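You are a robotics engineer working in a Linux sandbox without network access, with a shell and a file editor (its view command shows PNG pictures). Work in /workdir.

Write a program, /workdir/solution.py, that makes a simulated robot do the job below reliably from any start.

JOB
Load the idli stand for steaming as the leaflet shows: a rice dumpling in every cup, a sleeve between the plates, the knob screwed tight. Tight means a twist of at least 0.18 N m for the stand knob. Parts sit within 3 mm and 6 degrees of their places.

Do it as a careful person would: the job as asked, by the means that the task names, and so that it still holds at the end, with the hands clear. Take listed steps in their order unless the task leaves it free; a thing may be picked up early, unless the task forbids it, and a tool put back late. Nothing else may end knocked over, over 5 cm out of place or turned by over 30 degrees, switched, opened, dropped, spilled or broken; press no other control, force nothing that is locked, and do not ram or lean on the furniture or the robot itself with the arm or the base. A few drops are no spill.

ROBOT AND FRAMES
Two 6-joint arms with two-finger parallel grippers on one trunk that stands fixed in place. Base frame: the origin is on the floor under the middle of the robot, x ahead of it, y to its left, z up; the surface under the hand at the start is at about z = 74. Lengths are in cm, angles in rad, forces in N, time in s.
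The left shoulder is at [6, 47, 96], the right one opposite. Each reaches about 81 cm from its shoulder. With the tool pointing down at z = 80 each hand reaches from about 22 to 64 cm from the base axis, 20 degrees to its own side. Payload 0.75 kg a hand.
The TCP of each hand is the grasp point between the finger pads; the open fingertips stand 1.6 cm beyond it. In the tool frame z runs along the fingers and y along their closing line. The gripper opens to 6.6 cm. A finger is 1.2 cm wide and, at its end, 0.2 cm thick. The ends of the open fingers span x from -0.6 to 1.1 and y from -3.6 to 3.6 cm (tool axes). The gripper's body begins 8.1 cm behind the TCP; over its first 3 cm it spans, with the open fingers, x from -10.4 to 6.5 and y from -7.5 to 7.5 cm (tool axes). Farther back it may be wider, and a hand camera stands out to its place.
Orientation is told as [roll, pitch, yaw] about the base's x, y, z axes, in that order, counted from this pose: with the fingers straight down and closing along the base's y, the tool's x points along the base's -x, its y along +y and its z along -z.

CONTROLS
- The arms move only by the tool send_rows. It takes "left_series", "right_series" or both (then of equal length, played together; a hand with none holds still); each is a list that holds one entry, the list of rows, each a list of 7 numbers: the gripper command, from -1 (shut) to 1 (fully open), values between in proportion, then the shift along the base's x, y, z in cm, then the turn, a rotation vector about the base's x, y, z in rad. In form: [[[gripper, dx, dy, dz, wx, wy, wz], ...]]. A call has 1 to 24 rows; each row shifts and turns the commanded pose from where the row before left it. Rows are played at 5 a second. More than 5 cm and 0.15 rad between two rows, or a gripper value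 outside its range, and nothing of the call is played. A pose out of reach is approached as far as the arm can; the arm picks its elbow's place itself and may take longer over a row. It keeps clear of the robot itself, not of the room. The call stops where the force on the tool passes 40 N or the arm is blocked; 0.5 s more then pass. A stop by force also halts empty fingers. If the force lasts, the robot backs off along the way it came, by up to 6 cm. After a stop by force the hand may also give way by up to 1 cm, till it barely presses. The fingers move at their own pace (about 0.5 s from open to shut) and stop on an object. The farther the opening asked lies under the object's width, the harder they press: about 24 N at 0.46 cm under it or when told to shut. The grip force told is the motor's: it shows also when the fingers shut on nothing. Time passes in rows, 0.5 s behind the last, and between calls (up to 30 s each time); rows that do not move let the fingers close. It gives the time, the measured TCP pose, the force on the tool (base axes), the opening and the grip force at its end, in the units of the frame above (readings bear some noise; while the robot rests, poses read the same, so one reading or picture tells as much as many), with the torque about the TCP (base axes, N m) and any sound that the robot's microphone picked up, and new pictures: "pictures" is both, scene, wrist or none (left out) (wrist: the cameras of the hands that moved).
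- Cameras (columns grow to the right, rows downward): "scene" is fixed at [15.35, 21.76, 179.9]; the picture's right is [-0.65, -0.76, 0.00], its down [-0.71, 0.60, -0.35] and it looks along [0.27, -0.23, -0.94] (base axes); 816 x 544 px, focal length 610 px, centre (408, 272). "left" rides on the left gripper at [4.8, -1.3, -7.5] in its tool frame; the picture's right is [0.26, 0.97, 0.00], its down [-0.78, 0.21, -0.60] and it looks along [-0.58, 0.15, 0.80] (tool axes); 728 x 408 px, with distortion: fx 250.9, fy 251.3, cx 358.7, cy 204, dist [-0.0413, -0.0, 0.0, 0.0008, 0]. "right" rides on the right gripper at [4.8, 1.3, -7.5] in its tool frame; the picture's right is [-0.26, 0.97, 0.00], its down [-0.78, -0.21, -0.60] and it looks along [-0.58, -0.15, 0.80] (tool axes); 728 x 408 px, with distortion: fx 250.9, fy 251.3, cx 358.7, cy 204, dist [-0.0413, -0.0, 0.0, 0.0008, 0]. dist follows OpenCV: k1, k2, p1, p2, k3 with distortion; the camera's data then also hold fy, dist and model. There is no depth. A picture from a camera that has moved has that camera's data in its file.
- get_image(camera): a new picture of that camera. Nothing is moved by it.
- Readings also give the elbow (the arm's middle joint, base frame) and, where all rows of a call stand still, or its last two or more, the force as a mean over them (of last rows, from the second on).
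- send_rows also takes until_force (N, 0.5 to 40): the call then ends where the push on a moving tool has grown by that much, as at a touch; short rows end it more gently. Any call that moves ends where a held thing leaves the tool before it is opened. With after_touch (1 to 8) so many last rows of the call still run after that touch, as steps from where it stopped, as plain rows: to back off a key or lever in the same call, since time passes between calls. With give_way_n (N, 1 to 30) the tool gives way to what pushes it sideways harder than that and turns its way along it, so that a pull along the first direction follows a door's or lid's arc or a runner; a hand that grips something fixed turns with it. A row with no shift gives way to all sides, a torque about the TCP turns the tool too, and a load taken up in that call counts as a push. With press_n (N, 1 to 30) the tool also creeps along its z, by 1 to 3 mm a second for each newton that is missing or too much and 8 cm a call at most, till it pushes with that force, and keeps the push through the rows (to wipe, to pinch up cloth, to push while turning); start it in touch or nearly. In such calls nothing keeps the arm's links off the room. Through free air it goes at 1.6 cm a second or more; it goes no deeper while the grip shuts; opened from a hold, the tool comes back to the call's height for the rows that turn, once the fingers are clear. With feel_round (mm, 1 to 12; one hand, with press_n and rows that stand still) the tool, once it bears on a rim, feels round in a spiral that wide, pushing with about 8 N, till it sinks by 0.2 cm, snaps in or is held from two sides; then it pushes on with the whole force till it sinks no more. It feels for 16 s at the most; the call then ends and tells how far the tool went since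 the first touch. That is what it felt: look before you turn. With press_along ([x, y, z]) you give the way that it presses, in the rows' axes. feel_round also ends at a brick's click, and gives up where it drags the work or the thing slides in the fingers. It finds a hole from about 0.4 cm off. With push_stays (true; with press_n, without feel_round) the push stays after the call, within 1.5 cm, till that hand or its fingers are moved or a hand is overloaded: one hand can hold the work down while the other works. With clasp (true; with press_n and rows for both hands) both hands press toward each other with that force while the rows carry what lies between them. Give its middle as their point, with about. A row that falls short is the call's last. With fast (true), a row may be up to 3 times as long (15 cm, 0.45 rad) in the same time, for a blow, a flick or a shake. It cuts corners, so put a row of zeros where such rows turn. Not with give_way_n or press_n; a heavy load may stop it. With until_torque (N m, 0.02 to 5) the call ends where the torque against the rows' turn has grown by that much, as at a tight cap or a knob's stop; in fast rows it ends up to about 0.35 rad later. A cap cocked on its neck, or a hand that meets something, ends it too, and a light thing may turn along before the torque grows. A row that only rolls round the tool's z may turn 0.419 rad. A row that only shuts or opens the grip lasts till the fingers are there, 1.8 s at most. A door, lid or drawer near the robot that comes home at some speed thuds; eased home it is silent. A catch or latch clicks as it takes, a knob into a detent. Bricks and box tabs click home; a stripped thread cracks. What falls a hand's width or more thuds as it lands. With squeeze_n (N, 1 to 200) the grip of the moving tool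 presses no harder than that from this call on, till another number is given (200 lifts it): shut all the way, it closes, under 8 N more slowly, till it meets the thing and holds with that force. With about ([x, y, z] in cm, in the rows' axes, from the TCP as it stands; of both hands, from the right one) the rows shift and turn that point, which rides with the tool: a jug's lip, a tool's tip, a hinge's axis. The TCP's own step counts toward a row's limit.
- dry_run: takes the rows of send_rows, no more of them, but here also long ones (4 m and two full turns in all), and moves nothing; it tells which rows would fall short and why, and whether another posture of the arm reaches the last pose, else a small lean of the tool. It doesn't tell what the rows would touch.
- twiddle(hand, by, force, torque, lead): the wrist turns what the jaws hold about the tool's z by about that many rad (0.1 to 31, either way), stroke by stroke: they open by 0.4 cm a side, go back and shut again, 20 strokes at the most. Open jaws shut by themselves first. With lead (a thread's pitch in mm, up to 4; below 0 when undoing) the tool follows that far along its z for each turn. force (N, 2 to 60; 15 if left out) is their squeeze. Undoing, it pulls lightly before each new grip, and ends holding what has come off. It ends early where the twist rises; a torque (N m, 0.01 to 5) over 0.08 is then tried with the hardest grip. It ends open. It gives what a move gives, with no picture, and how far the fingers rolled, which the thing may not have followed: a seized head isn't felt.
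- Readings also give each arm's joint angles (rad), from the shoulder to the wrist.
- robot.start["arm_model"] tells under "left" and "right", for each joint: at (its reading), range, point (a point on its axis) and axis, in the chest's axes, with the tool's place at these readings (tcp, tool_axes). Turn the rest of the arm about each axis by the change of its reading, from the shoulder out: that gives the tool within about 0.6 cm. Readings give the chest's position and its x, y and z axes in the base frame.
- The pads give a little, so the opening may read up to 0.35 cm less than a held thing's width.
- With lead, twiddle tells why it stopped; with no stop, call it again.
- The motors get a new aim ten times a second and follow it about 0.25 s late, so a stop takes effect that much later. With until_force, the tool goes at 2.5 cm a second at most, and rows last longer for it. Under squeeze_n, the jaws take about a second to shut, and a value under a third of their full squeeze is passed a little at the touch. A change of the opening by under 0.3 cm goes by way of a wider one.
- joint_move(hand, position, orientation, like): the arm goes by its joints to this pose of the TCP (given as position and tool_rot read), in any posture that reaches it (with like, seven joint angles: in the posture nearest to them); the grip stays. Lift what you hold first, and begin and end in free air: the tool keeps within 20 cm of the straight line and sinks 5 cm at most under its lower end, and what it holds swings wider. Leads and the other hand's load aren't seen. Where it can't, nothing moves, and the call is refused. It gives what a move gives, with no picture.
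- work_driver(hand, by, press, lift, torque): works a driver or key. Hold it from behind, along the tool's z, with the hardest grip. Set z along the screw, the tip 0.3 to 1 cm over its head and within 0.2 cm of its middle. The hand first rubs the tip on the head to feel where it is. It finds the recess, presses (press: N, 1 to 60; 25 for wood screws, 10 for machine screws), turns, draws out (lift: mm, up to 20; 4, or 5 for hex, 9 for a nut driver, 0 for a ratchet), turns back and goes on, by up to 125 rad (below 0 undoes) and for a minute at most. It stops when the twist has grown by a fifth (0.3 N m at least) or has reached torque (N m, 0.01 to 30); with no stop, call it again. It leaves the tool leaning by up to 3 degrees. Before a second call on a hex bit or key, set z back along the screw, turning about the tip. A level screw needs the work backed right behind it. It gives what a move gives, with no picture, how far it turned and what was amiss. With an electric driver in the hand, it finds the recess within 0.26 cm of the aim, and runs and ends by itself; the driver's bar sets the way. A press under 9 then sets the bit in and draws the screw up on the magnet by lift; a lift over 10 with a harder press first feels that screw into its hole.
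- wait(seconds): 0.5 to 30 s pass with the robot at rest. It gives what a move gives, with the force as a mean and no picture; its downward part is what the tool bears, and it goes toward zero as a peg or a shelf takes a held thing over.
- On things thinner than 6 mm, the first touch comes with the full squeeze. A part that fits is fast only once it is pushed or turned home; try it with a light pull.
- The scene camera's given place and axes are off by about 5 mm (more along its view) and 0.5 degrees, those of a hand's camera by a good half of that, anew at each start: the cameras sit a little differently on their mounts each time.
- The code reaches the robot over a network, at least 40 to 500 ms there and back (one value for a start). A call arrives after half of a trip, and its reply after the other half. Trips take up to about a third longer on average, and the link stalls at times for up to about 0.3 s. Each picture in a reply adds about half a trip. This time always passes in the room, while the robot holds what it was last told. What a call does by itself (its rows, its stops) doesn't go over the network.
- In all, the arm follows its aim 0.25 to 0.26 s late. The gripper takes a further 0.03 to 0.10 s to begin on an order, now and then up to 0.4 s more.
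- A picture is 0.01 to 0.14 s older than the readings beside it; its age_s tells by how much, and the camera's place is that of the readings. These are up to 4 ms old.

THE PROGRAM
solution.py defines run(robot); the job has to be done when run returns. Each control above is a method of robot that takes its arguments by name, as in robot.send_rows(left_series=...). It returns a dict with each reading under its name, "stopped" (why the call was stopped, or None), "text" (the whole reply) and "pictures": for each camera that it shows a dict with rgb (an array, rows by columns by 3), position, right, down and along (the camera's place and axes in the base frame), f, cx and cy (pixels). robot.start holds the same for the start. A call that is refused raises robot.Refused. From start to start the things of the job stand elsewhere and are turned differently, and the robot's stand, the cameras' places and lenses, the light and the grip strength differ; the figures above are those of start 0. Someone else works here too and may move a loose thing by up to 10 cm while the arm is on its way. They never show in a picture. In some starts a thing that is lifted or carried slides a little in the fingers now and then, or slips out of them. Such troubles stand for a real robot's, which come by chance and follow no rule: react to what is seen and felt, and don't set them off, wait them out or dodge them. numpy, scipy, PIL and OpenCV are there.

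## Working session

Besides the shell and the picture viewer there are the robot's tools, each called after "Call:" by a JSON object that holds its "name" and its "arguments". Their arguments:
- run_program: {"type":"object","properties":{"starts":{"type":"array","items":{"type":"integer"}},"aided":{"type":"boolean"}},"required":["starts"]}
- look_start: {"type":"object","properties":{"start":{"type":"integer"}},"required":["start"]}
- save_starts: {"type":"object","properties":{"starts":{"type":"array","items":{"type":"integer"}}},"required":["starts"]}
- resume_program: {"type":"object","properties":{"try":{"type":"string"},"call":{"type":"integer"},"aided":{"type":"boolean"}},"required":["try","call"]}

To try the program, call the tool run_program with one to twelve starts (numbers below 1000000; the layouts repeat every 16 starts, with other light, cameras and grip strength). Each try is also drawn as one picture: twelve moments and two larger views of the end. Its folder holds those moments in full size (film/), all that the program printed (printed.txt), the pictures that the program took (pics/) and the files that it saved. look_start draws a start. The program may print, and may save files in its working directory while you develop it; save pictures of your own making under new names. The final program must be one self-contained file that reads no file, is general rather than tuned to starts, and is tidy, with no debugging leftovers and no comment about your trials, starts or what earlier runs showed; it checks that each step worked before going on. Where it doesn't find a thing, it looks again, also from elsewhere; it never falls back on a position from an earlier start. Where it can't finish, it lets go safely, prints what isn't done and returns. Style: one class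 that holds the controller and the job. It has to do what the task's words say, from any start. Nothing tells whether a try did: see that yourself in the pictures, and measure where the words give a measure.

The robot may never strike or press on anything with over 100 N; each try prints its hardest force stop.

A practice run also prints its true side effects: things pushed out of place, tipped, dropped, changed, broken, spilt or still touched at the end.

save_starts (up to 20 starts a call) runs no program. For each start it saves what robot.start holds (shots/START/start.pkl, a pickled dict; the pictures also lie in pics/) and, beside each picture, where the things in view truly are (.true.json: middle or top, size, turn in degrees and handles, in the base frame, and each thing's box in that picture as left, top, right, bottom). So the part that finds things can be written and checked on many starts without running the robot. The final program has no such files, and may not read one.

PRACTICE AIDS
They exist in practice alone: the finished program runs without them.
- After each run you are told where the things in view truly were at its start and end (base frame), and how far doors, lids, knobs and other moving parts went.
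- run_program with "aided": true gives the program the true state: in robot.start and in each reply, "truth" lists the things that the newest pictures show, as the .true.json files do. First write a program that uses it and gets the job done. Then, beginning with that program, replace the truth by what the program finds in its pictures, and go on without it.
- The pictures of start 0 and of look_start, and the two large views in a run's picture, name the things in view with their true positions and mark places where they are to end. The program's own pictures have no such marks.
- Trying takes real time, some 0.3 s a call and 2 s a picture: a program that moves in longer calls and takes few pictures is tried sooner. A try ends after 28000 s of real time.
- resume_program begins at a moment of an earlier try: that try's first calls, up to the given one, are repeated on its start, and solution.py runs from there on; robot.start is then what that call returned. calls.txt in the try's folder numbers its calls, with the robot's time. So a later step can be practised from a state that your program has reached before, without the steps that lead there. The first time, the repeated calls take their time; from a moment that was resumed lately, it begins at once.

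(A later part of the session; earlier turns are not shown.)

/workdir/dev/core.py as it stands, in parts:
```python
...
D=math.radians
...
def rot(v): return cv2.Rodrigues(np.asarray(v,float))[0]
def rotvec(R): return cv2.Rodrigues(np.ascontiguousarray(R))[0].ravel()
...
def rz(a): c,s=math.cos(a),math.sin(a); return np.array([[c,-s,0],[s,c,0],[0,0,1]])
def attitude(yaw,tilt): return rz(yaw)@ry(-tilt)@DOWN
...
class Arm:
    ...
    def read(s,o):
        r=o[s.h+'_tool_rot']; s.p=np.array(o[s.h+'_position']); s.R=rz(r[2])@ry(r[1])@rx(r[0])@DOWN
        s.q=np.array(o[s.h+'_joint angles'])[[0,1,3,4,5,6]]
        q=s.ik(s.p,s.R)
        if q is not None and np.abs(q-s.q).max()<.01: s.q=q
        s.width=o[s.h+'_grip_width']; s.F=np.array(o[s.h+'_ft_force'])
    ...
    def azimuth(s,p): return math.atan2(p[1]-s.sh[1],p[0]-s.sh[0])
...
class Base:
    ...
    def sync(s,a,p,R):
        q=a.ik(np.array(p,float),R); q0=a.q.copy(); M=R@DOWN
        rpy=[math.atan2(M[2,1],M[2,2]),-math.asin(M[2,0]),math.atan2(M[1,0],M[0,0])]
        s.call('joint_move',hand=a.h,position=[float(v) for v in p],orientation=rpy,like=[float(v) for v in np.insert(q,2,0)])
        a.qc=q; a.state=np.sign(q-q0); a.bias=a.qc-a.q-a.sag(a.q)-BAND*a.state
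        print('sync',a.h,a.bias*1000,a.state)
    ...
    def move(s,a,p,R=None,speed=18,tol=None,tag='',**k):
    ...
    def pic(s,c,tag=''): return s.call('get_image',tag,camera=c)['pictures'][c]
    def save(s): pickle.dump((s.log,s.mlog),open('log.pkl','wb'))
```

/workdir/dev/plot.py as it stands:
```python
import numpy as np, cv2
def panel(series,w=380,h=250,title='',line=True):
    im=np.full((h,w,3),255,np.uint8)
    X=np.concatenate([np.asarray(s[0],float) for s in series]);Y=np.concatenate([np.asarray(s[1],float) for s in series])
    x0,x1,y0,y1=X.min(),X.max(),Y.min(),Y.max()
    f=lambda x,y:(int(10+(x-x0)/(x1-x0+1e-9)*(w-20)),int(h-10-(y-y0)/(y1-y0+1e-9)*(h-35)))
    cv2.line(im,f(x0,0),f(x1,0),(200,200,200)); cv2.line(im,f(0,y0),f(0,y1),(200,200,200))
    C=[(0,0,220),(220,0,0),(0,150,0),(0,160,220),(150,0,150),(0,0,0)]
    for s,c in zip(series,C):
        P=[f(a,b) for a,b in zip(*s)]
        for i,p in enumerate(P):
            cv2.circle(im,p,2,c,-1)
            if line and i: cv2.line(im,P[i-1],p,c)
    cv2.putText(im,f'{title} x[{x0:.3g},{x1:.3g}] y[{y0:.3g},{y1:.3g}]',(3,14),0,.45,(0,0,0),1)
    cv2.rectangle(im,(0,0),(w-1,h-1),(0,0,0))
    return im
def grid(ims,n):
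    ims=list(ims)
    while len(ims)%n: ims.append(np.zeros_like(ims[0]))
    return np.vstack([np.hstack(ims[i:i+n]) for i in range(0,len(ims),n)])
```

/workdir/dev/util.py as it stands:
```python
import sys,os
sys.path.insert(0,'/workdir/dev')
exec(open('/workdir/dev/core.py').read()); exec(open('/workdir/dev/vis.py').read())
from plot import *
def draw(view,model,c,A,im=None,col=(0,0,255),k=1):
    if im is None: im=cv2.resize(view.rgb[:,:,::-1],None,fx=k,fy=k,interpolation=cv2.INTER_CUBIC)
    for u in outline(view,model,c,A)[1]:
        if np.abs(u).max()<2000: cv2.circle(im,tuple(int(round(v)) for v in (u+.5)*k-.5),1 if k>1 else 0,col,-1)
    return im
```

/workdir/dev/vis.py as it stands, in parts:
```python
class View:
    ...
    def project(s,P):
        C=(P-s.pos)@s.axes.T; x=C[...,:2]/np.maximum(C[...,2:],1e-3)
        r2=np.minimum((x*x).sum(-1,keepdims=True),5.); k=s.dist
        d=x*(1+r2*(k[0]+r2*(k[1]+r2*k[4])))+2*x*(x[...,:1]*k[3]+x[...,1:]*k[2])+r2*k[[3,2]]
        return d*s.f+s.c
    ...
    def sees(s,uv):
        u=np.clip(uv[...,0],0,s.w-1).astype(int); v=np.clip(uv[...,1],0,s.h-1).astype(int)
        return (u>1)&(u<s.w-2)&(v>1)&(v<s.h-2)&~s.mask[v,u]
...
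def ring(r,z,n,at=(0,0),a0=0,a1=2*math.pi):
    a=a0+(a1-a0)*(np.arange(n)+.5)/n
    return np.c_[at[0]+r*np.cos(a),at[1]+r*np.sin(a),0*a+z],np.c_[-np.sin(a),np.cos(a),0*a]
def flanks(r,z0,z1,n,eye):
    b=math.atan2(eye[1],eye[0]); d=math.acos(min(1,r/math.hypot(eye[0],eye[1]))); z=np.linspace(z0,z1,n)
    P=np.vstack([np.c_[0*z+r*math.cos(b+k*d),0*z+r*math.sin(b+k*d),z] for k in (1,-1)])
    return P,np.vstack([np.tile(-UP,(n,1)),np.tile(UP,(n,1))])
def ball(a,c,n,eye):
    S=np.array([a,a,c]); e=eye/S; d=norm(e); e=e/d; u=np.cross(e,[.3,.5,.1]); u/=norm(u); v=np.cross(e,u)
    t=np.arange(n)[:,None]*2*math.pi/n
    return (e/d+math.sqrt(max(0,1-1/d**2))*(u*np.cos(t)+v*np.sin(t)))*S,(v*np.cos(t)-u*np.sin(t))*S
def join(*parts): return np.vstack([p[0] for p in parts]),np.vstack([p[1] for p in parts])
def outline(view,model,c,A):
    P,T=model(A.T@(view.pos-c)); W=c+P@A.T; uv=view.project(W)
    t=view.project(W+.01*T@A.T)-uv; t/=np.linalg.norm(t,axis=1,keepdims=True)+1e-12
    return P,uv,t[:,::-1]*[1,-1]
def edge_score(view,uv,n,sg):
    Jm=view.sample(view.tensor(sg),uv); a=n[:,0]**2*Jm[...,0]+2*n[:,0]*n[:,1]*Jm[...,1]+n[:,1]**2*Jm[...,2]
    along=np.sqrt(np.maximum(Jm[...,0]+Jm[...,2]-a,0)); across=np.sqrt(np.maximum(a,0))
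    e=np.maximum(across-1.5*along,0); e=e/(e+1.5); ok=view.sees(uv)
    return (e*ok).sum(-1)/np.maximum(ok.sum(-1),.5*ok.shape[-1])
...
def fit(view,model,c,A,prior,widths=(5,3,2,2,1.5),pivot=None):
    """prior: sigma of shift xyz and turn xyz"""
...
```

View /workdir/start0/pics/000_scene.png

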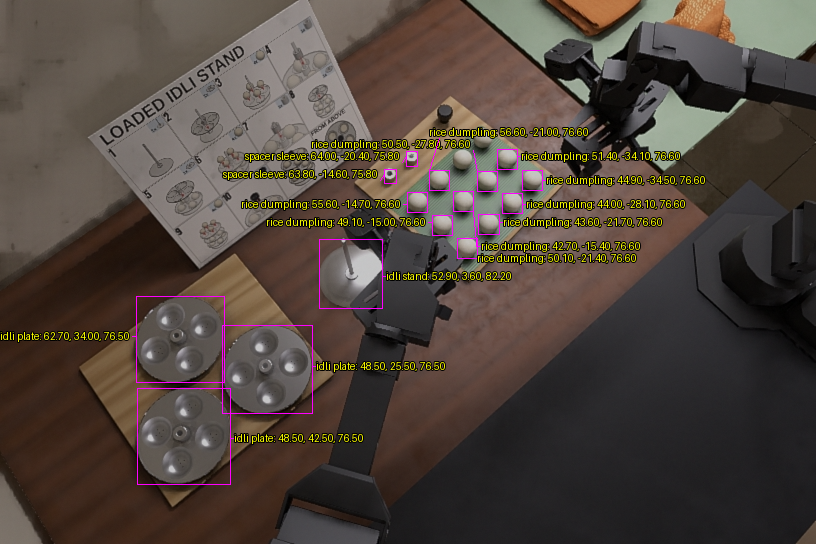

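View /workdir/dev/a.png

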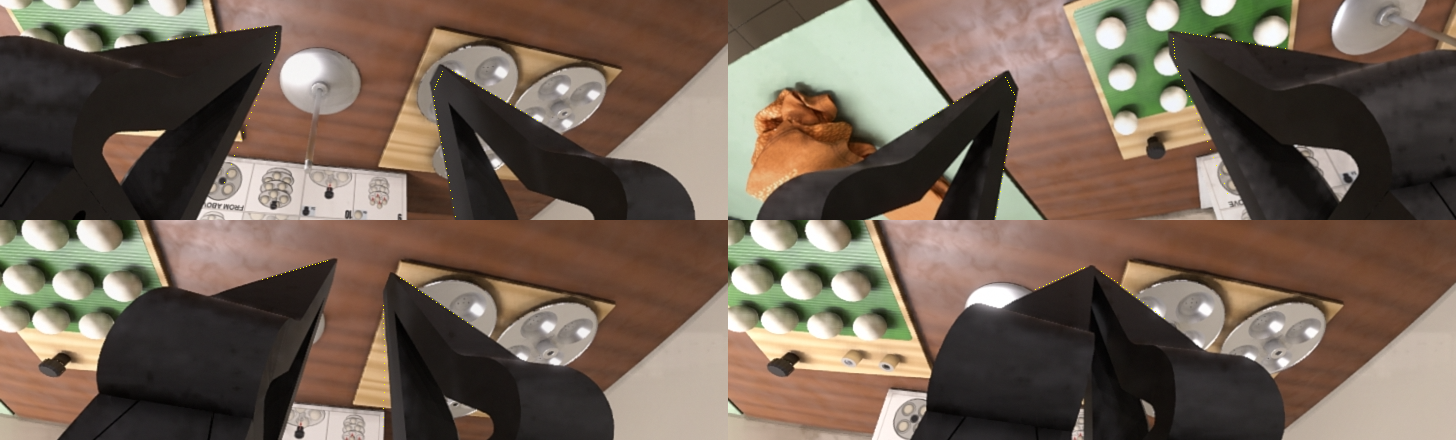

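```bash
cd /workdir && cat dev/an7.py; cat dev/an6.py; cat shots/0/pics/*scene*.true.json | head -c 3000; ls shots/0 shots/0/pics runs/004_start0 runs/004_start0/pics; cat runs/004_start0/printed.txt | cut -c1-250
```

```text
from util import *
from scipy.optimize import least_squares
L,M=pickle.load(open('runs/004_start0/log.pkl','rb'))
items=[]
def toolview(pic,o,h):
    a=Arm(st0,h); a.read(o); p=dict(pic)
    # camera in the tool frame, nominal
    sg=1 if h=='right' else -1
    p['position']=np.array([4.82,1.27*sg,-7.48]); p['right']=np.array([-.2562*sg,.9666,0]); p['along']=np.array([-.5766,-.1528*sg,.8026]); p['down']=np.cross(p['along'],p['right'])
    return View(p),a.width
st0=L[0][2]
for s in range(16):
    st=pickle.load(open(f'shots/{s}/start.pkl','rb'))
    for h in ('left','right'): items.append((*toolview(st['pictures'][h],st,h),2*s+(h=='right')))
for i,(n,k,o) in enumerate(L):
    if 'fing' in n or 'held' in n: items.append((*toolview(o['pictures']['left'],[o for n,k,o in L[:i] if 'time' in o][-1],'left'),0))
# boundary points of the dark blades
def blade(p):
    return np.array([[.6,0,1.6],[.6,p[0],1.6],[-p[1],0,1.6],[p[2],p[3],-3.],[-p[4],0,-5.],[p[5],0,-5.],[p[6],p[7],-5.]])
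def hull(v,w,p,sh,sg):
    P=blade(p).copy(); P[:,1]=sg*(P[:,1]+w/2+p[8]); uv=v.project(P-sh)
    return uv[cv2.convexHull(uv.astype(np.float32),returnPoints=False)[:,0]]
def sdist(H,U):
    E=np.roll(H,-1,0)-H; N=np.c_[E[:,1],-E[:,0]]/np.linalg.norm(E,axis=1)[:,None]
    return ((U[:,None]-H[None])*N[None]).sum(2).max(1)
pts=[]
for v,w,k in items:
    V=cv2.GaussianBlur(v.rgb.max(2),(0,0),.7); m=(V<85).astype(np.uint8)
    cs=cv2.findContours(m,cv2.RETR_EXTERNAL,cv2.CHAIN_APPROX_NONE)[0]
    U=np.vstack([c[:,0] for c in cs if len(c)>300]).astype(float); out=[]
    for sg in (1,-1):
        t=v.project(np.array([.6,sg*w/2,1.6])); d=np.linalg.norm(U-t,axis=1)
        out.append(U[(d<(150 if w>3 else 70))|((d<240)&(np.abs(U[:,0]-t[0])<.5*(U[:,1]-t[1])))][::3])
    pts.append(out)
p=np.array([.2,.6,2.8,2.0,2.2,2.2,2.5,2.,0.]); S=np.zeros((32,3))
def res(p,sh,i):
    v,w,k=items[i]
    U=np.vstack(pts[i]); return np.minimum(sdist(hull(v,w,p,sh,1),U),sdist(hull(v,w,p,sh,-1),U))+.5
for it in range(8):
    for k in range(32):
        I=[i for i in range(len(items)) if items[i][2]==k]
        S[k]=least_squares(lambda sh:np.concatenate([res(p,sh,i) for i in I]),S[k],loss='cauchy',f_scale=4 if it<2 else 1).x
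    if it<7:
        x=least_squares(lambda x:np.concatenate([res(x[:9],S[items[i][2]]+x[9:],i)*(1 if i<32 else 2) for i in range(len(items))]),np.r_[p,0,0,0],loss='cauchy',f_scale=1,max_nfev=8).x; p=x[:9]; S+=x[9:]
print(p,S.mean(0),S.std(0),S[::2].mean(0),S[1::2].mean(0)); print(np.round(S[:8],2))
ims=[]
for i in (0,9,32,33):
    v,w,k=items[i]; im=(255*(v.rgb[:,:,::-1]/255.)**.6).astype(np.uint8).copy()
    for sg in (1,-1): cv2.polylines(im,[(hull(v,w,p,S[k],sg)*16).astype(np.int32)],True,(0,0,255),1,cv2.LINE_AA,4)
    ims.append(im[100:])
cv2.imwrite('dev/a.png',grid(ims,2))
from util import *
L=pickle.load(open('runs/002_start0/log.pkl','rb'))
par=dict(R=7.12,zr=0.,rc=2.35,dc=4.3,rh=1.0,zh=1.9,rb=.46)
def plate(eye,p=par):
    return join(ring(p['R'],p['zr'],96),*[ring(p['rc'],0,32,(p['dc']*math.cos(a),p['dc']*math.sin(a))) for a in np.arange(4)*math.pi/2],ring(p['rh'],p['zh'],24),ring(p['rb'],p['zh'],16))
obs=[]
for i,ks in ((8,[0,1]),(10,[0,1]),(12,[0,1])):
    o=L[i][2]; pic=o['pictures']['left']; v=View(pic,mask=cv2.dilate((pic['rgb'].max(2)<62).astype(np.uint8),np.ones((5,5)))>0); v.mask[:130]=False
    for k in ks:
        c=np.array([[48.5,25.5,76.25],[48.5,42.5,76.25]][k]); A=rz(D([107,90][k]+45))
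        c=search(v,plate,c,A,2.,1.)[0]; f=fit(v,plate,c,A,[1,1,1,.05,.05,.05],(8,6,5,4,3,2)); obs.append([v,f,i])
for it in range(8):
    keys=['zr','rc','dc','rh','zh','rb']; M=[];Y=[]
    for m,(v,f,i) in enumerate(obs):
        f=obs[m][1]=fit(v,plate,f['c'],f['A'],[1,1,1,.1,.1,.1],(3,2))
        P,uv,n=outline(v,plate,f['c'],f['A']); off,wt,ok=edges(v,uv,n,3 if it<5 else 2); w=np.sqrt(wt/(1+(off/1.)**2))
        Jm=np.zeros((len(P),6+6*len(obs))); W=P@f['A'].T
        for j,k in enumerate(keys):
            Jm[:,j]=((outline(v,lambda e:plate(e,{**par,k:par[k]+1e-3}),f['c'],f['A'])[1]-uv)*n).sum(1)*1e3
        for j,d in enumerate(np.vstack([np.eye(3)]*2)): Jm[:,6+6*m+j]=((v.project(f['c']+W+(d*1e-3 if j<3 else np.cross(d,W)*1e-3))-uv)*n).sum(1)*1e3
        M.append(Jm*w[:,None]); Y.append(off*w)
    x=np.linalg.lstsq(np.vstack(M),np.concatenate(Y),rcond=None)[0]
    for j,k in enumerate(keys): par[k]+=x[j]
print({k:round(v,3) for k,v in par.items()})
ims={}
for v,f,i in obs:
    print(i,f['c'],np.degrees(rotvec(f['A']@rz(-math.atan2(f['A'][1,0],f['A'][0,0])))),np.degrees(math.atan2(f['A'][1,0],f['A'][0,0]))-45,f['q'],f['seen'])
    ims[i]=draw(v,plate,f['c'],f['A'],ims.get(i),k=2)
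for a in (0,2,4): print(norm(obs[a][1]['c']-obs[a+1][1]['c']))
cv2.imwrite('dev/a.png',np.vstack([im[:470,300:] for im in ims.values()]))
{"time_s": 0.0, "things": [{"name": "idli stand", "centre": [52.9, 3.6, 82.2], "size": [12.4, 12.4, 16.4], "yaw": 20.0, "tilt": 0, "foot_top_z": [74.0, 90.3], "box": [319, 239, 382, 308]}, {"name": "idli plate", "centre": [48.5, 42.5, 76.5], "size": [14.3, 14.3, 3.2], "yaw": 90.0, "tilt": 0, "foot_top_z": [74.9, 78.1], "box": [137, 388, 230, 484]}, {"name": "rice dumpling", "centre": [42.7, -15.4, 76.6], "size": [3.7, 3.7, 3.3], "yaw": 96.0, "tilt": 0, "foot_top_z": [74.9, 78.2], "box": [457, 238, 477, 258]}, {"name": "rice dumpling", "centre": [43.6, -21.7, 76.6], "size": [3.7, 3.7, 3.3], "yaw": 146.0, "tilt": 0, "foot_top_z": [74.9, 78.2], "box": [478, 214, 499, 234]}, {"name": "rice dumpling", "centre": [44.0, -28.1, 76.6], "size": [3.7, 3.7, 3.3], "yaw": -164.0, "tilt": 0, "foot_top_z": [74.9, 78.2], "box": [502, 193, 522, 213]}, {"name": "rice dumpling", "centre": [44.9, -34.5, 76.6], "size": [3.7, 3.7, 3.3], "yaw": -114.0, "tilt": 0, "foot_top_z": [74.9, 78.2], "box": [522, 170, 542, 190]}, {"name": "spacer sleeve", "centre": [63.8, -14.6, 75.8], "size": [2.2, 2.2, 1.8], "yaw": 96.0, "tilt": 0, "foot_top_z": [74.9, 76.7], "box": [384, 169, 396, 183]}, {"name": "idli plate", "centre": [48.5, 25.5, 76.5], "size": [14.3, 14.3, 3.2], "yaw": 107.0, "tilt": 0, "foot_top_z": [74.9, 78.1], "box": [222, 325, 312, 413]}, {"name": "rice dumpling", "centre": [49.1, -15.0, 76.6], "size": [3.7, 3.7, 3.3], "yaw": 116.0, "tilt": 0, "foot_top_z": [74.9, 78.2], "box": [432, 215, 452, 235]}, {"name": "rice dumpling", "centre": [50.1, -21.4, 76.6], "size": [3.7, 3.7, 3.3], "yaw": 166.0, "tilt": 0, "foot_top_z": [74.9, 78.2], "box": [453, 191, 473, 211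]}, {"name": "rice dumpling", "centre": [50.5, -27.8, 76.6], "size": [3.7, 3.7, 3.3], "yaw": -144.0, "tilt": 0, "foot_top_z": [74.9, 78.2], "box": [477, 171, 497, 191]}, {"name": "rice dumpling", "centre": [51.4, -34.1, 76.6], "size": [3.7, 3.7, 3.3], "yaw": -94.0, "tilt": 0, "foot_top_z": [74.9, 78.2], "box": [497, 149, 517, 169]}, {"name": "spacer sleeve", "centre": [64.0, -20.4, 75.8], "size": [2.2, 2.2, 1.8], "yaw": 64.0, "tilt": 0, "foot_top_z": [74.9, 76.7], "box": [406, 151, 417, 166]}, {"name": "idli plate", "centre": [62.7, 34.0, 76.5], "size": [14.3, 14.3, 3.2], "yaw": 124.0, "tilt": 0, "foot_top_z": [74.9, 78.1], "box": [136, 296, 224, 382]}, {"name": "rice dumpling", "centre": [55.6, -14.7, 76.6], "size": [3.7, 3.7, 3.3], "yaw": 136.0, "tilt": 0, "foot_top_z": [74.9, 78.2], "box": [407, 192, 427, 212]}, {"name": "rice dumpling", "centre": [56.6, -21.0, 76.6], "size": [3.7, 3.7, 3.3], "yaw": -174.0, "tilt": 0, "foot_top_z": [74.9, 78.2], "box": [429, 170, 449, 190]}]}runs/004_start0:
calls.txt
film
film.png
log.pkl
pics
printed.txt
solution.py

runs/004_start0/pics:
000_left.json
000_left.png
000_right.json
000_right.png
000_scene.json
000_scene.png
003_scene.json
003_scene.png
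013_right.json
013_right.png
015_right.json
015_right.png
016_left.json
016_left.png
018_left.json
018_left.png
022_right.json
022_right.png
096_right.json
096_right.png
099_right.json
099_right.png
102_right.json
102_right.png
108_left.json
108_left.png
112_left.json
112_left.png
114_left.json
114_left.png
120_left.json
120_left.png
123_left.json
123_left.png
137_scene.json
137_scene.png
147_left.json
147_left.png

shots/0:
pics
start.pkl

shots/0/pics:
000_left.json
000_left.png
000_left.true.json
000_right.json
000_right.png
000_right.true.json
000_scene.json
000_scene.png
000_scene.true.json
sync left [-0.05  4.59 -0.3  -3.27 -0.02 -2.19] [-1. -1.  1.  1. -1. -1.]
sync right [ 2.76 -0.49  5.66  1.66 -6.02 -1.43] [-1. -1.  1. -1. -1. -1.]
show left t 9.5 [34. 10. 95.] err [-0.05  0.11 -0.18] [ 0.08 -0.05 -0.09] [-0.11  0.01 -0.16] [ 0.15 -0.11  0.16] [ 0.    0.07 -0.08] rot 0.2 F [ 3.  -3.1  0. ] q4 1.36
obs right t 14.8 [ 34. -11. 102.] err [-0.09 -0.06 -0.28] [-0.03 -0.03 -0.06] rot 0.2 F [-3.4 -1.2 -0.8] q4 0.84
grip left 2.2 2.22 0.1
grip left 0 0.0 17.5
grip left 6.6 6.56 0.1
show left t 24.0 [34. 10. 95.] err [ 0.03 -0.17  0.03] rot 0.7 F [-2.2  2.6 -1. ] q4 1.35
back right t 27.4 [ 34. -20. 100.] err [0.02 0.06 0.03] rot 0.2 F [-2.7 -2.8 -2. ] q4 1.20
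fine left t 40.2 [34. 14. 95.] err [ 0.01  0.06 -0.1 ] [-0.11  0.05  0.05] [ 0.06 -0.07 -0.04] [0.06 0.02 0.19] [-0.11  0.06 -0.17] rot 0.5 F [-0.1 -0.2  1.5] q4 0.75
fine left t 45.0 [34.03 13.97 95.13] err [-0.03 -0.08  0.11] [0.06 0.03 0.13] [-0.06  0.06 -0.45] [ 0.06 -0.06  0.23] [-0.13  0.09 -0.1 ] rot 0.2 F [0.7 0.6 1.9] q4 0.75
fine left t 45.8 [34.02 13.89 95.07] err [ 0.02 -0.04 -0.  ] rot 0.2 F [-2.1  2.1 -0.5] q4 0.75
fine left t 47.6 [34.26 14.19 94.86] err [-0.04 -0.07 -0.01] [ 0.02  0.03 -0.02] rot 0.1 F [-0.2  0.7  0.8] q4 0.75
fine left t 52.0 [33.75 13.88 95.01] err [0.03 0.08 0.1 ] [ 0.06 -0.01 -0.07] [-0.07 -0.04  0.  ] [-0.05  0.03 -0.11] [ 0.02 -0.02  0.27] rot 0.4 F [ 0.   0.1 -2.2] q4 0.75
fine left t 56.5 [33.53 13.96 94.75] err [ 0.05  0.   -0.17] [ 0.02 -0.06  0.1 ] [-0.   -0.02 -0.05] [ 0.04 -0.01 -0.07] [-0.02 -0.04  0.12] rot 0.3 F [ 0.6  0.2 -1.6] q4 0.74
fine left t 58.4 [33.85 13.89 94.94] err [ 0.06 -0.   -0.02] [ 0.01 -0.01 -0.03] rot 0.1 F [-2.4  1.7 -0.3] q4 0.75
fine left t 61.9 [34.08 14.21 94.97] err [-0.09  0.    0.03] [ 0.02  0.16 -0.16] [ 0.07 -0.07  0.22] [-0.02 -0.01 -0.02] rot 0.3 F [ 0.  -0.2  1.1] q4 0.75
fine left t 66.2 [34.27 13.87 95.07] err [-0.    0.06 -0.07] [ 0.03 -0.07  0.08] [ 0.04 -0.1   0.12] [-0.    0.12 -0.23] [ 0.02 -0.09  0.11] rot 0.4 F [ 0.2 -0.4 -1.6] q4 0.76
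fine left t 70.6 [34.18 14.02 94.85] err [-0.08  0.06 -0.  ] [-0.01  0.   -0.1 ] [-0.   -0.04  0.11] [-0.    0.01 -0.1 ] [0.06 0.04 0.11] rot 0.2 F [ 0.2 -0.1 -2.7] q4 0.75
fine left t 75.1 [33.82 13.91 95.04] err [-0.06 -0.03  0.03] [ 0.02  0.   -0.1 ] [0.03 0.01 0.14] [-0.12  0.07 -0.24] [ 0.14 -0.05  0.12] rot 0.5 F [-0.6 -0.8 -2.2] q4 0.75
fine left t 79.7 [33.8  13.96 94.97] err [-0.08 -0.13  0.01] [-0.06  0.01  0.07] [ 0.01  0.06 -0.08] [ 0.03  0.08 -0.06] [-0.1  -0.02 -0.02] rot 0.4 F [-3.3  2.  -0.6] q4 0.74
fine left t 81.6 [34.11 14.04 95.07] err [ 0.15 -0.    0.11] [-0.04  0.03 -0.01] rot 0.4 F [ 2.6 -2.6 -0.8] q4 0.75
fine left t 83.3 [33.87 13.97 95.16] err [ 0.04 -0.03  0.01] [ 0.01 -0.03 -0.02] rot 0.7 F [-2.2  2.  -0.8] q4 0.76
fine left t 87.7 [34.3  13.75 95.3 ] err [-0.07 -0.03 -0.04] [ 0.07 -0.05  0.17] [ 0.05  0.03 -0.01] [-0.06  0.1  -0.05] [ 0.01 -0.07 -0.  ] rot 0.6 F [-1.8  3.3  0.1] q4 0.75
knob right t 90.8 [ 61.14 -29.79  85.8 ] err [-0.12  0.07  0.1 ] rot 0.3 F [-5.1 -0.8  0.6] q4 0.68
knob right t 92.2 [ 64.  -28.9  81.3] err [ 0.07 -0.03  0.13] rot 0.3 F [-4.8 -0.6  0. ] q4 0.67
joint path
knob right t 95.0 [ 64.  -28.9  80.8] err [-0.04 -0.08 -0.61] [0.02 0.03 0.06] rot 0.2 F [ 4.3  1.2 -1.8] q4 0.15
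joint path
up right t 96.5 [ 64.  -28.9  87.8] err [ 0.09 -0.02 -0.06] rot 0.3 F [ 0.   0.6 -2.5] q4 0.31
park right t 100.0 [ 30. -30. 100.] err [-0.24 -0.04  0.48] rot 0.5 F [3.1 0.5 0.3] q4 1.36
stand left t 103.4 [47.41 14.27 87.  ] err [-0.24 -0.32  0.09] [ 0.17  0.04 -0.02] rot 0.5 F [ 2.6 -1.4 -1.2] q4 0.44
stand left t 105.8 [50.61  8.05 87.  ] err [0.04 0.21 0.2 ] [ 0.07 -0.13  0.02] rot 0.4 F [-2.9  3.1  0.9] q4 0.39
stand left t 107.6 [52.9  3.6 90.5] err [0.   0.06 0.01] rot 0.4 F [-3.2  3.5  0.5] q4 0.44
stand left t 112.2 [52.9  3.6 87. ] err [-0.13 -0.13 -0.12] [ 0.04  0.02 -0.18] [ 0.01  0.05 -0.14] [ 0.02 -0.03  0.03] rot 0.3 F [ 0.2  0.2 -3. ] q4 0.41
[0.0, 0.04, -1.87]
grip left 0 0.56 24.1
[{'name': 'idli stand', 'centre': [52.7, 3.6, 82.2], 'size': [12.4, 12.4, 16.4], 'yaw': 19.0, 'tilt': 0, 'foot_top_z': [74.0, 90.5]}]
STOP lift stopped in row 6 (left hand): the arm was blocked; the commanded pose is now the measured one []
STOP lift+ stopped in row 2 (left hand): the arm was blocked; the commanded pose is now the measured one []
STOP lift+ stopped in row 2 (left hand): the arm was blocked; the commanded pose is now the measured one []
lift left t 122.6 [52.9  3.6 93. ] err [-0.62  0.33 -5.58] [-0.93  0.69 -5.7 ] [-0.96  0.76 -5.74] [-1.72  1.39 -5.71] [-1.81  1.52 -5.74] rot 5.6 F [-2.8  2.2  1.9] q4 0.46
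[{'name': 'idli stand', 'centre': [50.7, 5.5, 82.2], 'size': [12.4, 12.4, 16.4], 'yaw': 19.0, 'tilt': 0, 'foot_top_z': [74.0, 90.4]}]
[-1.83, 1.73, 0.44]
carry left t 131.9 [30. -3. 93.] err [-1.61  1.28 -5.56] [-1.59  3.21  0.89] [-0.01 -0.03  0.58] [ 0.22 -0.61 -0.39] [-0.42  0.61  0.01] rot 1.2 F [ 2.7 -4.  -6.5] q4 0.49
[{'name': 'idli stand', 'centre': [29.5, -2.0, 87.9], 'size': [12.4, 12.4, 16.4], 'yaw': -9.0, 'tilt': 1, 'foot_top_z': [79.6, 96.3]}]
down left t 138.2 [30.  -3.  88.5] err [ 1.27 -2.85  1.15] [ 0.14 -0.77 -1.34] [-0.13  0.54 -0.47] [ 0.37 -0.19  0.59] [ 0.23 -0.28 -0.7 ] rot 1.3 F [-2.5  3.6 -5. ] q4 0.44
[{'name': 'idli stand', 'centre': [30.1, -2.7, 82.8], 'size': [12.4, 12.4, 16.4], 'yaw': -9.0, 'tilt': 2, 'foot_top_z': [74.4, 91.2]}]
down left t 139.9 [30.  -3.  86.5] err [ 0.22 -0.91  0.65] rot 2.3 F [-2.   4.1  0. ] q4 0.47
[{'name': 'idli stand', 'centre': [30.1, -3.5, 82.2], 'size': [12.4, 12.4, 16.4], 'yaw': -11.0, 'tilt': 0, 'foot_top_z': [74.0, 90.3]}]
grip left 6.6 6.61 0.1
[{'name': 'idli stand', 'centre': [30.1, -3.5, 82.2], 'size': [12.4, 12.4, 16.4], 'yaw': -11.0, 'tilt': 0, 'foot_top_z': [74.0, 90.3]}]
back left t 143.1 [30.  7. 90.] err [-0.38 -0.46 -3.12] rot 5.6 F [ 1.8 -2.2 -2.1] q4 0.47
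```

View /workdir/dev/leaf.png

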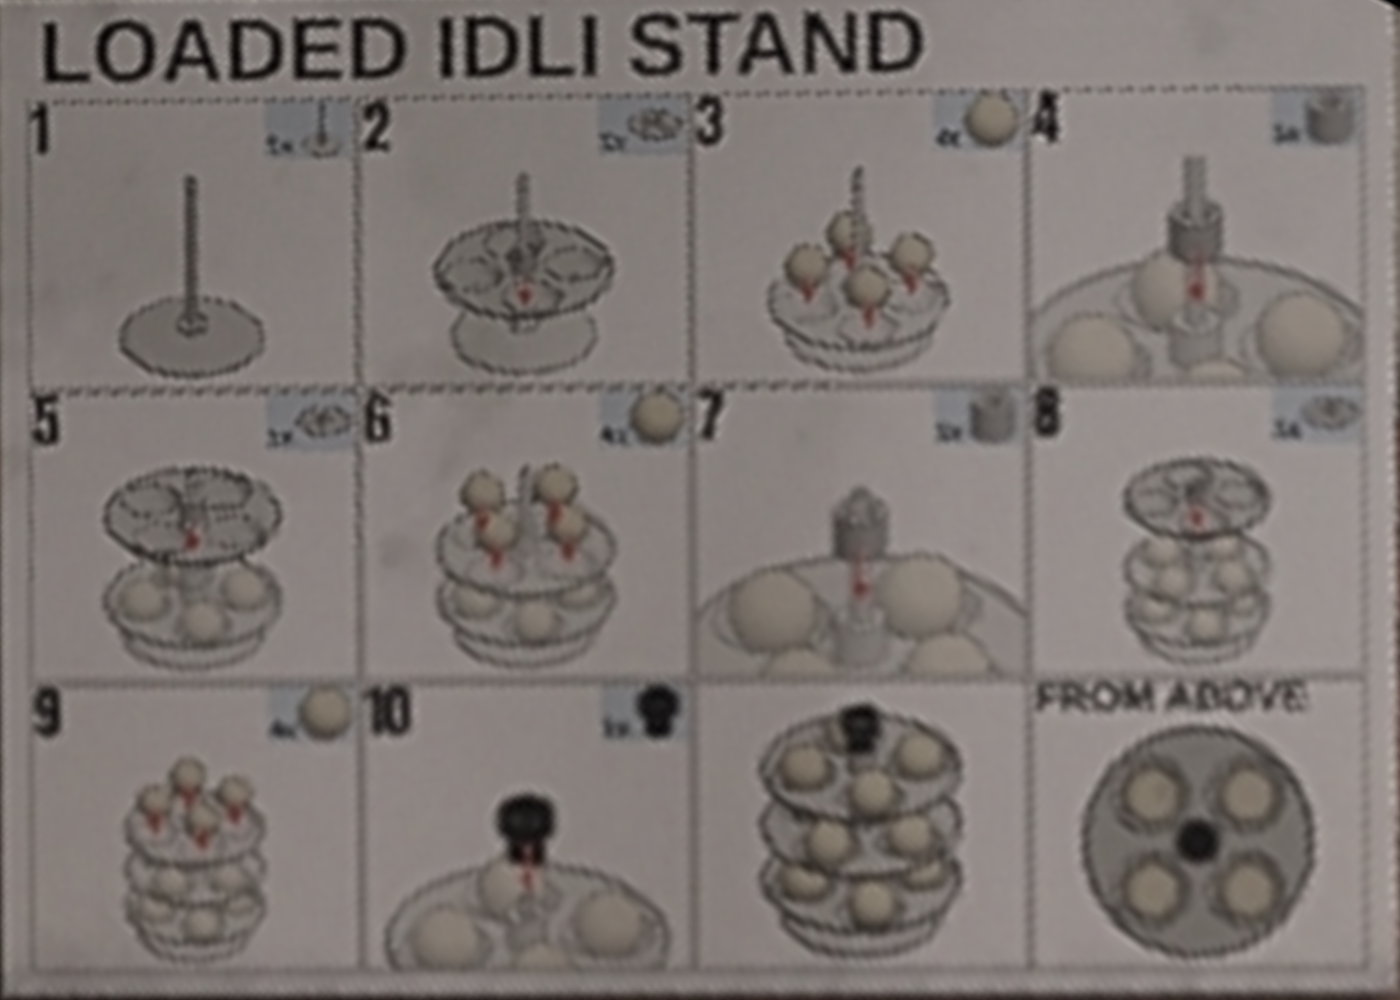

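```bash
cd /workdir && python3 -c "
import cv2,numpy as np
f=lambda n:cv2.imread('runs/004_start0/pics/%s.png'%n)
a=[f(n) for n in ('096_right','099_right','102_right','108_left','114_left','123_left')]
cv2.imwrite('dev/b.png',np.vstack([np.hstack(a[i:i+2]) for i in (0,2,4)]))
"
```

```text
(no output)
```

View /workdir/dev/b.png

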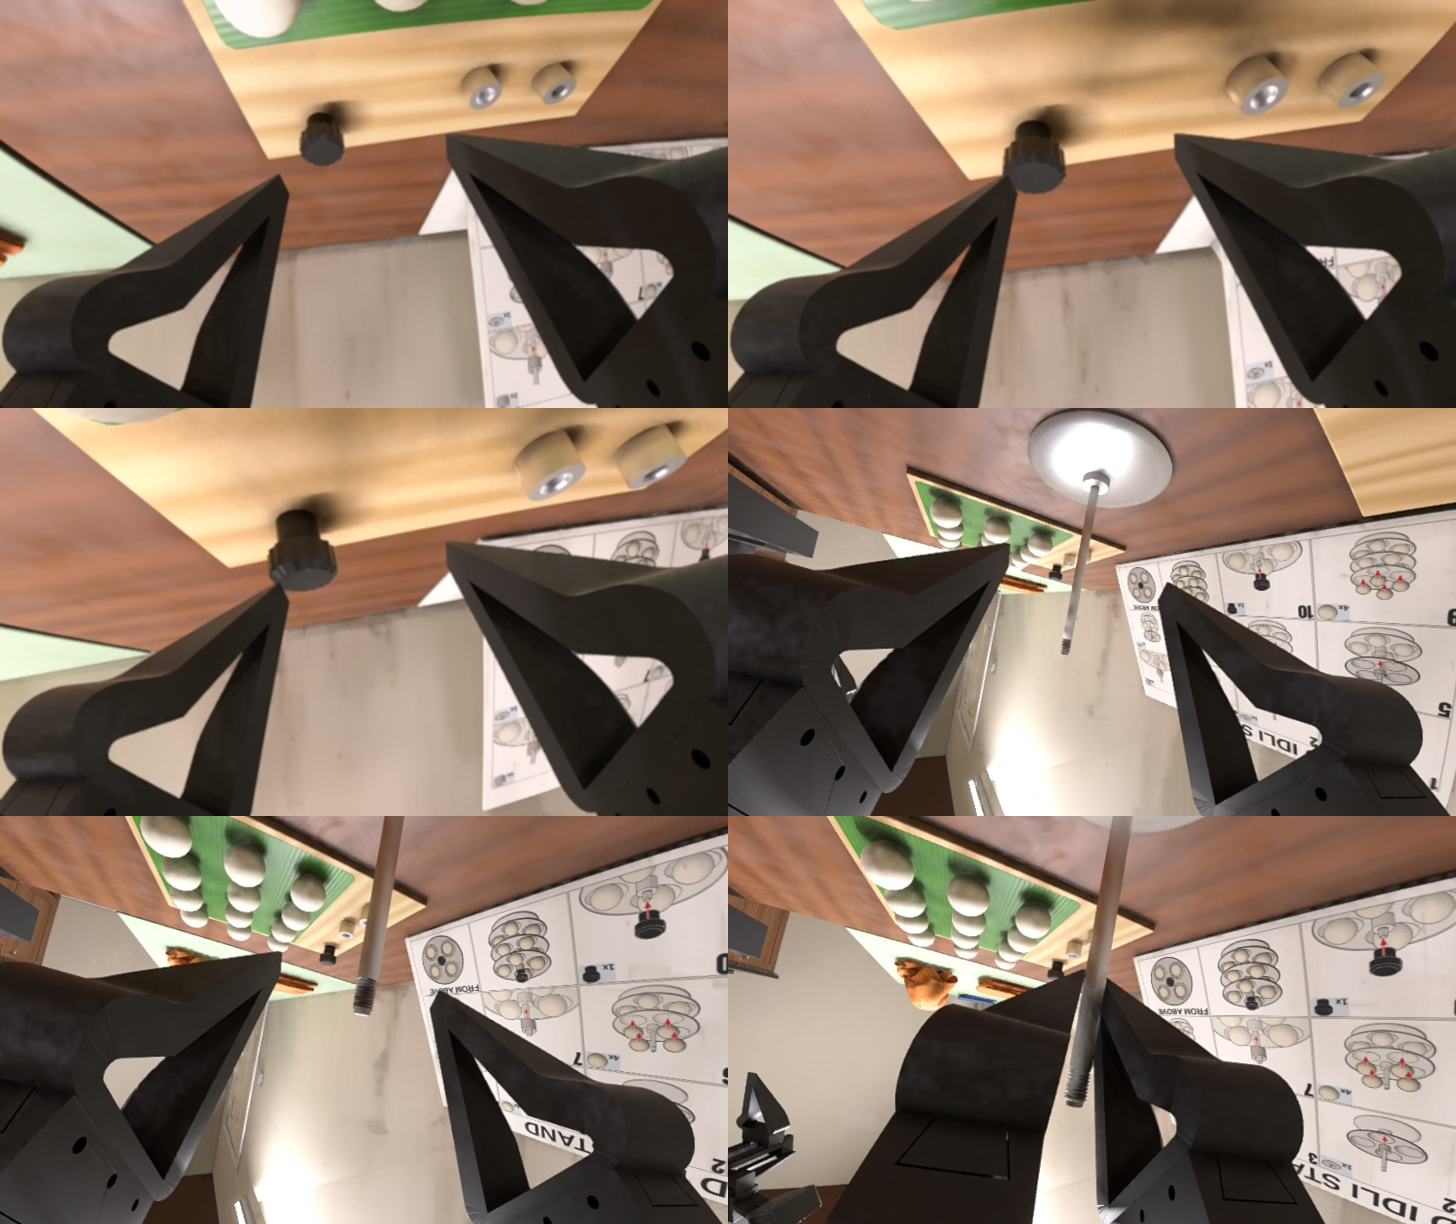

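```bash
cd /workdir && cat > dev/an8.py <<'E'
from util import *
L,M=pickle.load(open('runs/004_start0/log.pkl','rb'))
st0=L[0][2]
ims=[]
for i,(n,k,o) in enumerate(L):
    if 'side' in n or 'front' in n:
        oo=[o for n,k,o in L[:i] if 'time' in o][-1]; a=Arm(st0,'left'); a.read(oo)
        v=View(o['pictures']['right']); im=(255*(v.rgb[:,:,::-1]/255.)**.6).astype(np.uint8).copy()
        print(i,n,a.p,v.pos)
        ims.append(im)
cv2.imwrite('dev/a.png',grid([cv2.resize(ims[i][::-1,::-1][:,100:600],None,fx=1.6,fy=1.6) for i in (1,2)],2))
E
python3 dev/an8.py
```

```text
11 get_image:side [33.88 10.17 94.86] [ 32.62 -19.9  102.45]
13 get_image:side [33.87 10.17 94.89] [ 32.65 -19.88 102.48]
19 get_image:front [34.03  9.83 95.03] [ 32.79 -19.79 102.53]
```

View /workdir/dev/a.png

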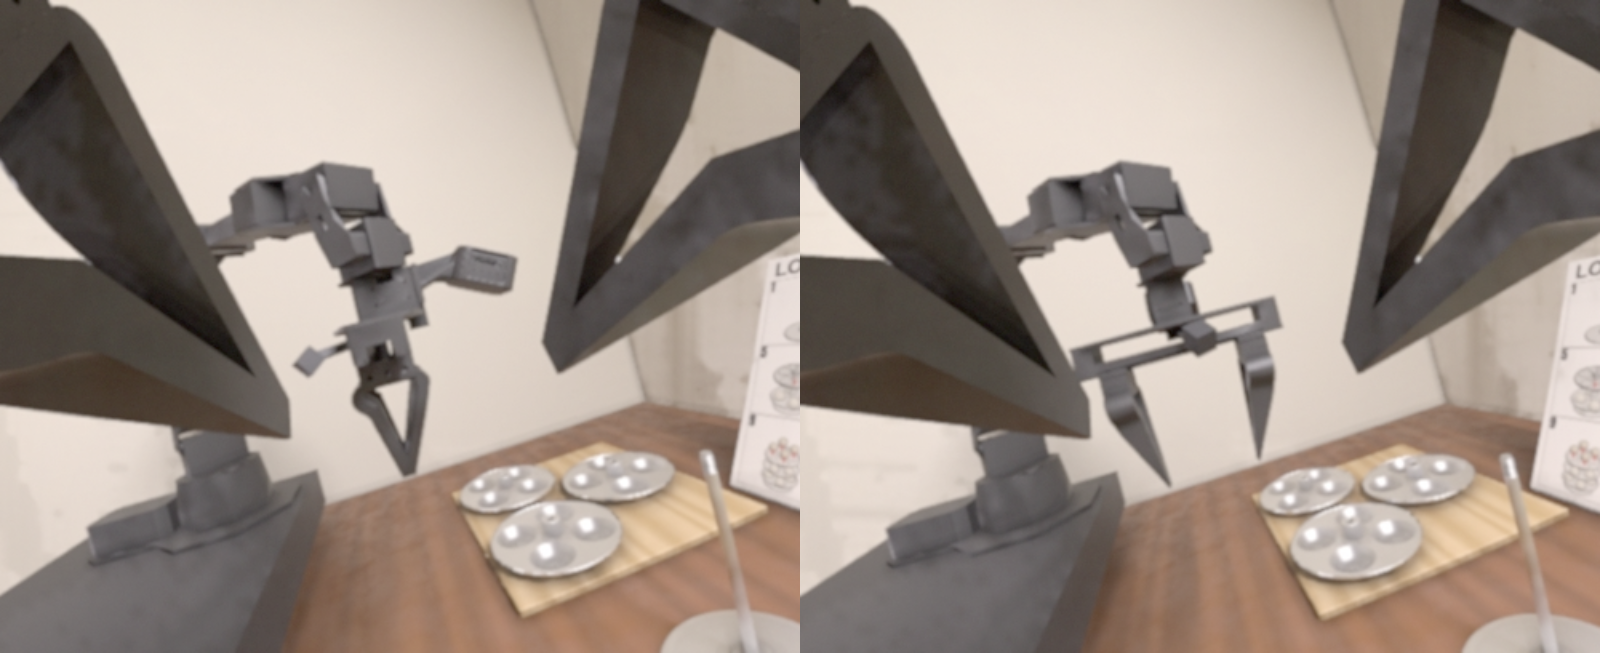

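```bash
cd /workdir && cat > dev/an9.py <<'E'
from util import *
import json
from scipy.optimize import least_squares
def plate(eye): return join(ring(7.67,-.03,96),*[ring(2.54,0,32,(4.5*math.cos(a),4.5*math.sin(a))) for a in np.arange(4)*math.pi/2],ring(1.09,1.8,24))
sizes={}
ims=[]
for s in range(16):
    st=pickle.load(open(f'shots/{s}/start.pkl','rb'))
    T={}
    for c in ('scene','left','right'):
        for t in json.load(open(f'shots/{s}/pics/000_{c}.true.json'))['things']:
            T[(t['name'],tuple(t['centre']))]=t; sizes.setdefault(t['name'],set()).add((tuple(t['size']),tuple(t['foot_top_z'])))
    T=list(T.values())
    for h in ('left','right'):
        a=Arm(st,h); pic=st['pictures'][h]
        v=View(pic,mask=cv2.dilate((pic['rgb'].max(2)<62).astype(np.uint8),np.ones((5,5)))>0); v.mask[:110]=False
        piv=a.p.copy()
        def model(eye):
            out=[]
            for t in T:
                c=np.array(t['centre'])-piv
                if 'plate' in t['name']:
                    A=rz(D(t['yaw']+45)); P,Tn=plate(eye); out.append((P@A.T+c+[0,0,-.2],Tn@A.T))
                elif 'dumpl' in t['name']:
                    P,Tn=ball(1.85,1.65,24,eye-c); out.append((P+c,Tn))
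                elif 'stand' in t['name']:
                    c[2]=74-piv[2]; P,Tn=join(ring(6.2,.3,48),flanks(.4,2,16,20,eye-c)); out.append((P+c,Tn))
            return join(*out)
        P,uv,n=outline(v,model,piv,np.eye(3)); ok=v.sees(uv)&((P+piv-v.pos)@v.axes[2]>5)
        g=np.mgrid[-6:7,-6:7,-8:9].reshape(3,-1).T*D(.9)
        k=np.nonzero(ok)[0][::2]
        sc=np.concatenate([edge_score(v,v.project(np.stack([P[k]@rot(w).T for w in gg])+piv),n[k],3.) for gg in np.array_split(g,4)])
        best=None
        for i in np.argsort(-sc)[:6]:
            f=fit(v,model,piv,rot(g[i]),[.7,.7,.7,.04,.04,.04],(9,7,5,4,3,3,2,2))
            if best is None or f['q']>best['q']: best=f
        f=best
        # true tool = inverse of the fitted world motion
        E=f['A'].T; dp=-(E@(f['c']-piv))
        print(s,h,'dp',dp,'rot world',np.degrees(rotvec(E)),'q %.2f n %d'%(f['q'],ok.sum()),'sd',np.sqrt(np.diag(f['cov']))[:3])
        if s<4: ims.append(draw(v,model,f['c'],f['A']))
print(sizes)
cv2.imwrite('dev/a.png',grid(ims,2))
E
time python3 dev/an9.py
```

```text
0 left dp [-0.1   0.25  0.17] rot world [ 1.18 -0.26 -2.59] q 0.74 n 547 sd [0.07 0.03 0.04]
0 right dp [-0.15 -0.56 -0.19] rot world [ 0.85  3.16 -0.77] q 0.76 n 451 sd [0.15 0.09 0.12]
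1 left dp [-0.2  -0.16 -0.1 ] rot world [-3.68  1.85  1.15] q 0.75 n 571 sd [0.05 0.03 0.03]
1 right dp [-0.02 -0.21 -0.27] rot world [2.38 4.02 0.54] q 0.75 n 403 sd [0.14 0.08 0.13]
2 left dp [-0.23  0.44 -0.07] rot world [-1.21  2.17  0.28] q 0.77 n 483 sd [0.05 0.03 0.03]
2 right dp [ 0.11 -0.15 -0.29] rot world [-0.63 -0.23  0.5 ] q 0.88 n 278 sd [0.17 0.06 0.12]
3 left dp [ 0.16 -0.21 -0.08] rot world [-1.32 -0.69 -0.06] q 0.57 n 469 sd [0.13 0.08 0.12]
3 right dp [-0.55  0.51  0.41] rot world [-0.56 -2.54  2.2 ] q 0.83 n 322 sd [0.12 0.08 0.1 ]
4 left dp [ 0.2  -0.37 -0.57] rot world [ 0.37 -1.79  0.68] q 0.64 n 622 sd [0.05 0.04 0.04]
4 right dp [-0.44  0.04 -0.03] rot world [ 0.96  1.01 -3.68] q 0.93 n 198 sd [0.1  0.05 0.09]
5 left dp [ 0.16 -0.47 -0.18] rot world [-0.76 -2.18 -0.63] q 0.72 n 520 sd [0.07 0.05 0.05]
5 right dp [ 0.4   0.19 -0.27] rot world [-2.36 -2.23  2.17] q 0.84 n 205 sd [0.12 0.06 0.08]
6 left dp [ 0.34  0.11 -0.13] rot world [-1.99  1.28  0.04] q 0.61 n 569 sd [0.07 0.04 0.06]
6 right dp [ 0.34  0.13 -0.5 ] rot world [-0.44 -1.72 -0.46] q 0.87 n 310 sd [0.12 0.06 0.1 ]
7 left dp [ 0.17  0.34 -0.08] rot world [ 1.61 -1.89 -4.68] q 0.60 n 672 sd [0.09 0.07 0.08]
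7 right dp [ 0.25 -0.28 -0.82] rot world [-1.6   0.13  1.67] q 0.77 n 172 sd [0.17 0.18 0.14]
8 left dp [-0.4   0.59  0.29] rot world [0.69 3.33 3.06] q 0.70 n 589 sd [0.08 0.07 0.08]
8 right dp [ 0.22  0.06 -0.59] rot world [-1.21 -0.5  -0.19] q 0.93 n 297 sd [0.16 0.06 0.14]
9 left dp [-0.55 -0.49  0.15] rot world [-1.68 -0.33 -3.29] q 0.68 n 779 sd [0.06 0.03 0.04]
9 right dp [-0.34 -0.3   0.04] rot world [ 2.9   3.37 -1.35] q 0.82 n 431 sd [0.12 0.07 0.1 ]
10 left dp [-0.55 -0.26  0.23] rot world [-1.32  0.33 -2.76] q 0.57 n 677 sd [0.11 0.07 0.08]
10 right dp [ 0.1 -0.1 -0.4] rot world [0.62 0.64 0.02] q 0.88 n 194 sd [0.12 0.05 0.12]
11 left dp [ 0.23 -0.01 -0.17] rot world [ 0.48 -0.63 -0.32] q 0.76 n 471 sd [0.08 0.08 0.06]
11 right dp [-0.54 -0.17  0.45] rot world [ 0.86  3.16 -1.19] q 0.91 n 275 sd [0.12 0.06 0.09]
12 left dp [ 0.51  0.   -0.36] rot world [ 2.74 -1.91 -2.7 ] q 0.61 n 723 sd [0.08 0.07 0.07]
12 right dp [0.01 0.23 0.  ] rot world [ 1.45 -1.18 -0.02] q 0.68 n 508 sd [0.13 0.07 0.11]
13 left dp [0.   0.71 0.34] rot world [1.06 0.73 0.17] q 0.58 n 471 sd [0.08 0.07 0.07]
13 right dp [ 0.18 -0.65 -0.5 ] rot world [-1.59  1.84 -2.29] q 0.83 n 411 sd [0.1  0.07 0.12]
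14 left dp [-0.2   0.02 -0.05] rot world [-2.27  1.35  1.99] q 0.72 n 423 sd [0.06 0.04 0.05]
14 right dp [ 0.17 -0.31 -0.52] rot world [-0.39  2.25  2.9 ] q 0.94 n 153 sd [0.17 0.09 0.15]
15 left dp [0.61 0.37 0.22] rot world [ 1.23  0.36 -0.43] q 0.59 n 528 sd [0.08 0.07 0.07]
15 right dp [-0.43  0.26  0.41] rot world [3.18 1.94 0.15] q 0.67 n 390 sd [0.1  0.06 0.08]
{'idli stand': {((12.4, 12.4, 16.4), (74.0, 90.3))}, 'idli plate': {((14.3, 14.3, 3.2), (74.9, 78.1))}, 'rice dumpling': {((3.7, 3.7, 3.3), (74.9, 78.2))}, 'spacer sleeve': {((2.2, 2.2, 1.8), (74.9, 76.7))}}
real	0m11.972s
user	0m11.762s
sys	0m0.385s
```

```bash
cd /workdir && cat > dev/e4.py <<'E'
def run(robot):
    x=Base(robot); L,R=x.L,x.Rt
    try:
        get=lambda n:np.array([t['centre'] for t in robot.start['truth'] if n in t['name']])
        x.sync(L,[28,30,100],attitude(D(-30),0)); x.sync(R,[28,-30,100],attitude(D(30),0))
        x.pic('scene')
        for a,c,sg in ((L,get('plate').mean(0)+[-3,0,0],1),(R,get('dumpl').mean(0),-1)):
            for dy,tilt,h,back in ((0,0,14,2),(60,0,14,0),(-60,0,14,0),(0,20,12,6),(35,38,12,8),(-35,38,12,8),(-35,38,5,4),(0,0,14,2)):
                yaw=a.azimuth(c)+D(dy); u=np.array([math.cos(yaw),math.sin(yaw),0])
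                x.move(a,c+[0,0,h+2]-back*u,attitude(yaw,D(tilt)),tag='look'); x.pic(a.h,'look')
            x.move(a,[28,30*sg,100],attitude(D(-30*sg),0))
        for a,c,sg in ((L,get('stand')[0],1),):
            for p,yaw,tilt in (([36,20,98],-30,10),([32,5,98],10,10),([32,0,98],30,25)):
                x.move(a,p,attitude(D(yaw),D(tilt)),tag='look'); x.pic(a.h,'look')
    finally: x.save()
E
cat dev/core.py dev/e4.py > solution.py
```

```text
(no output)
```

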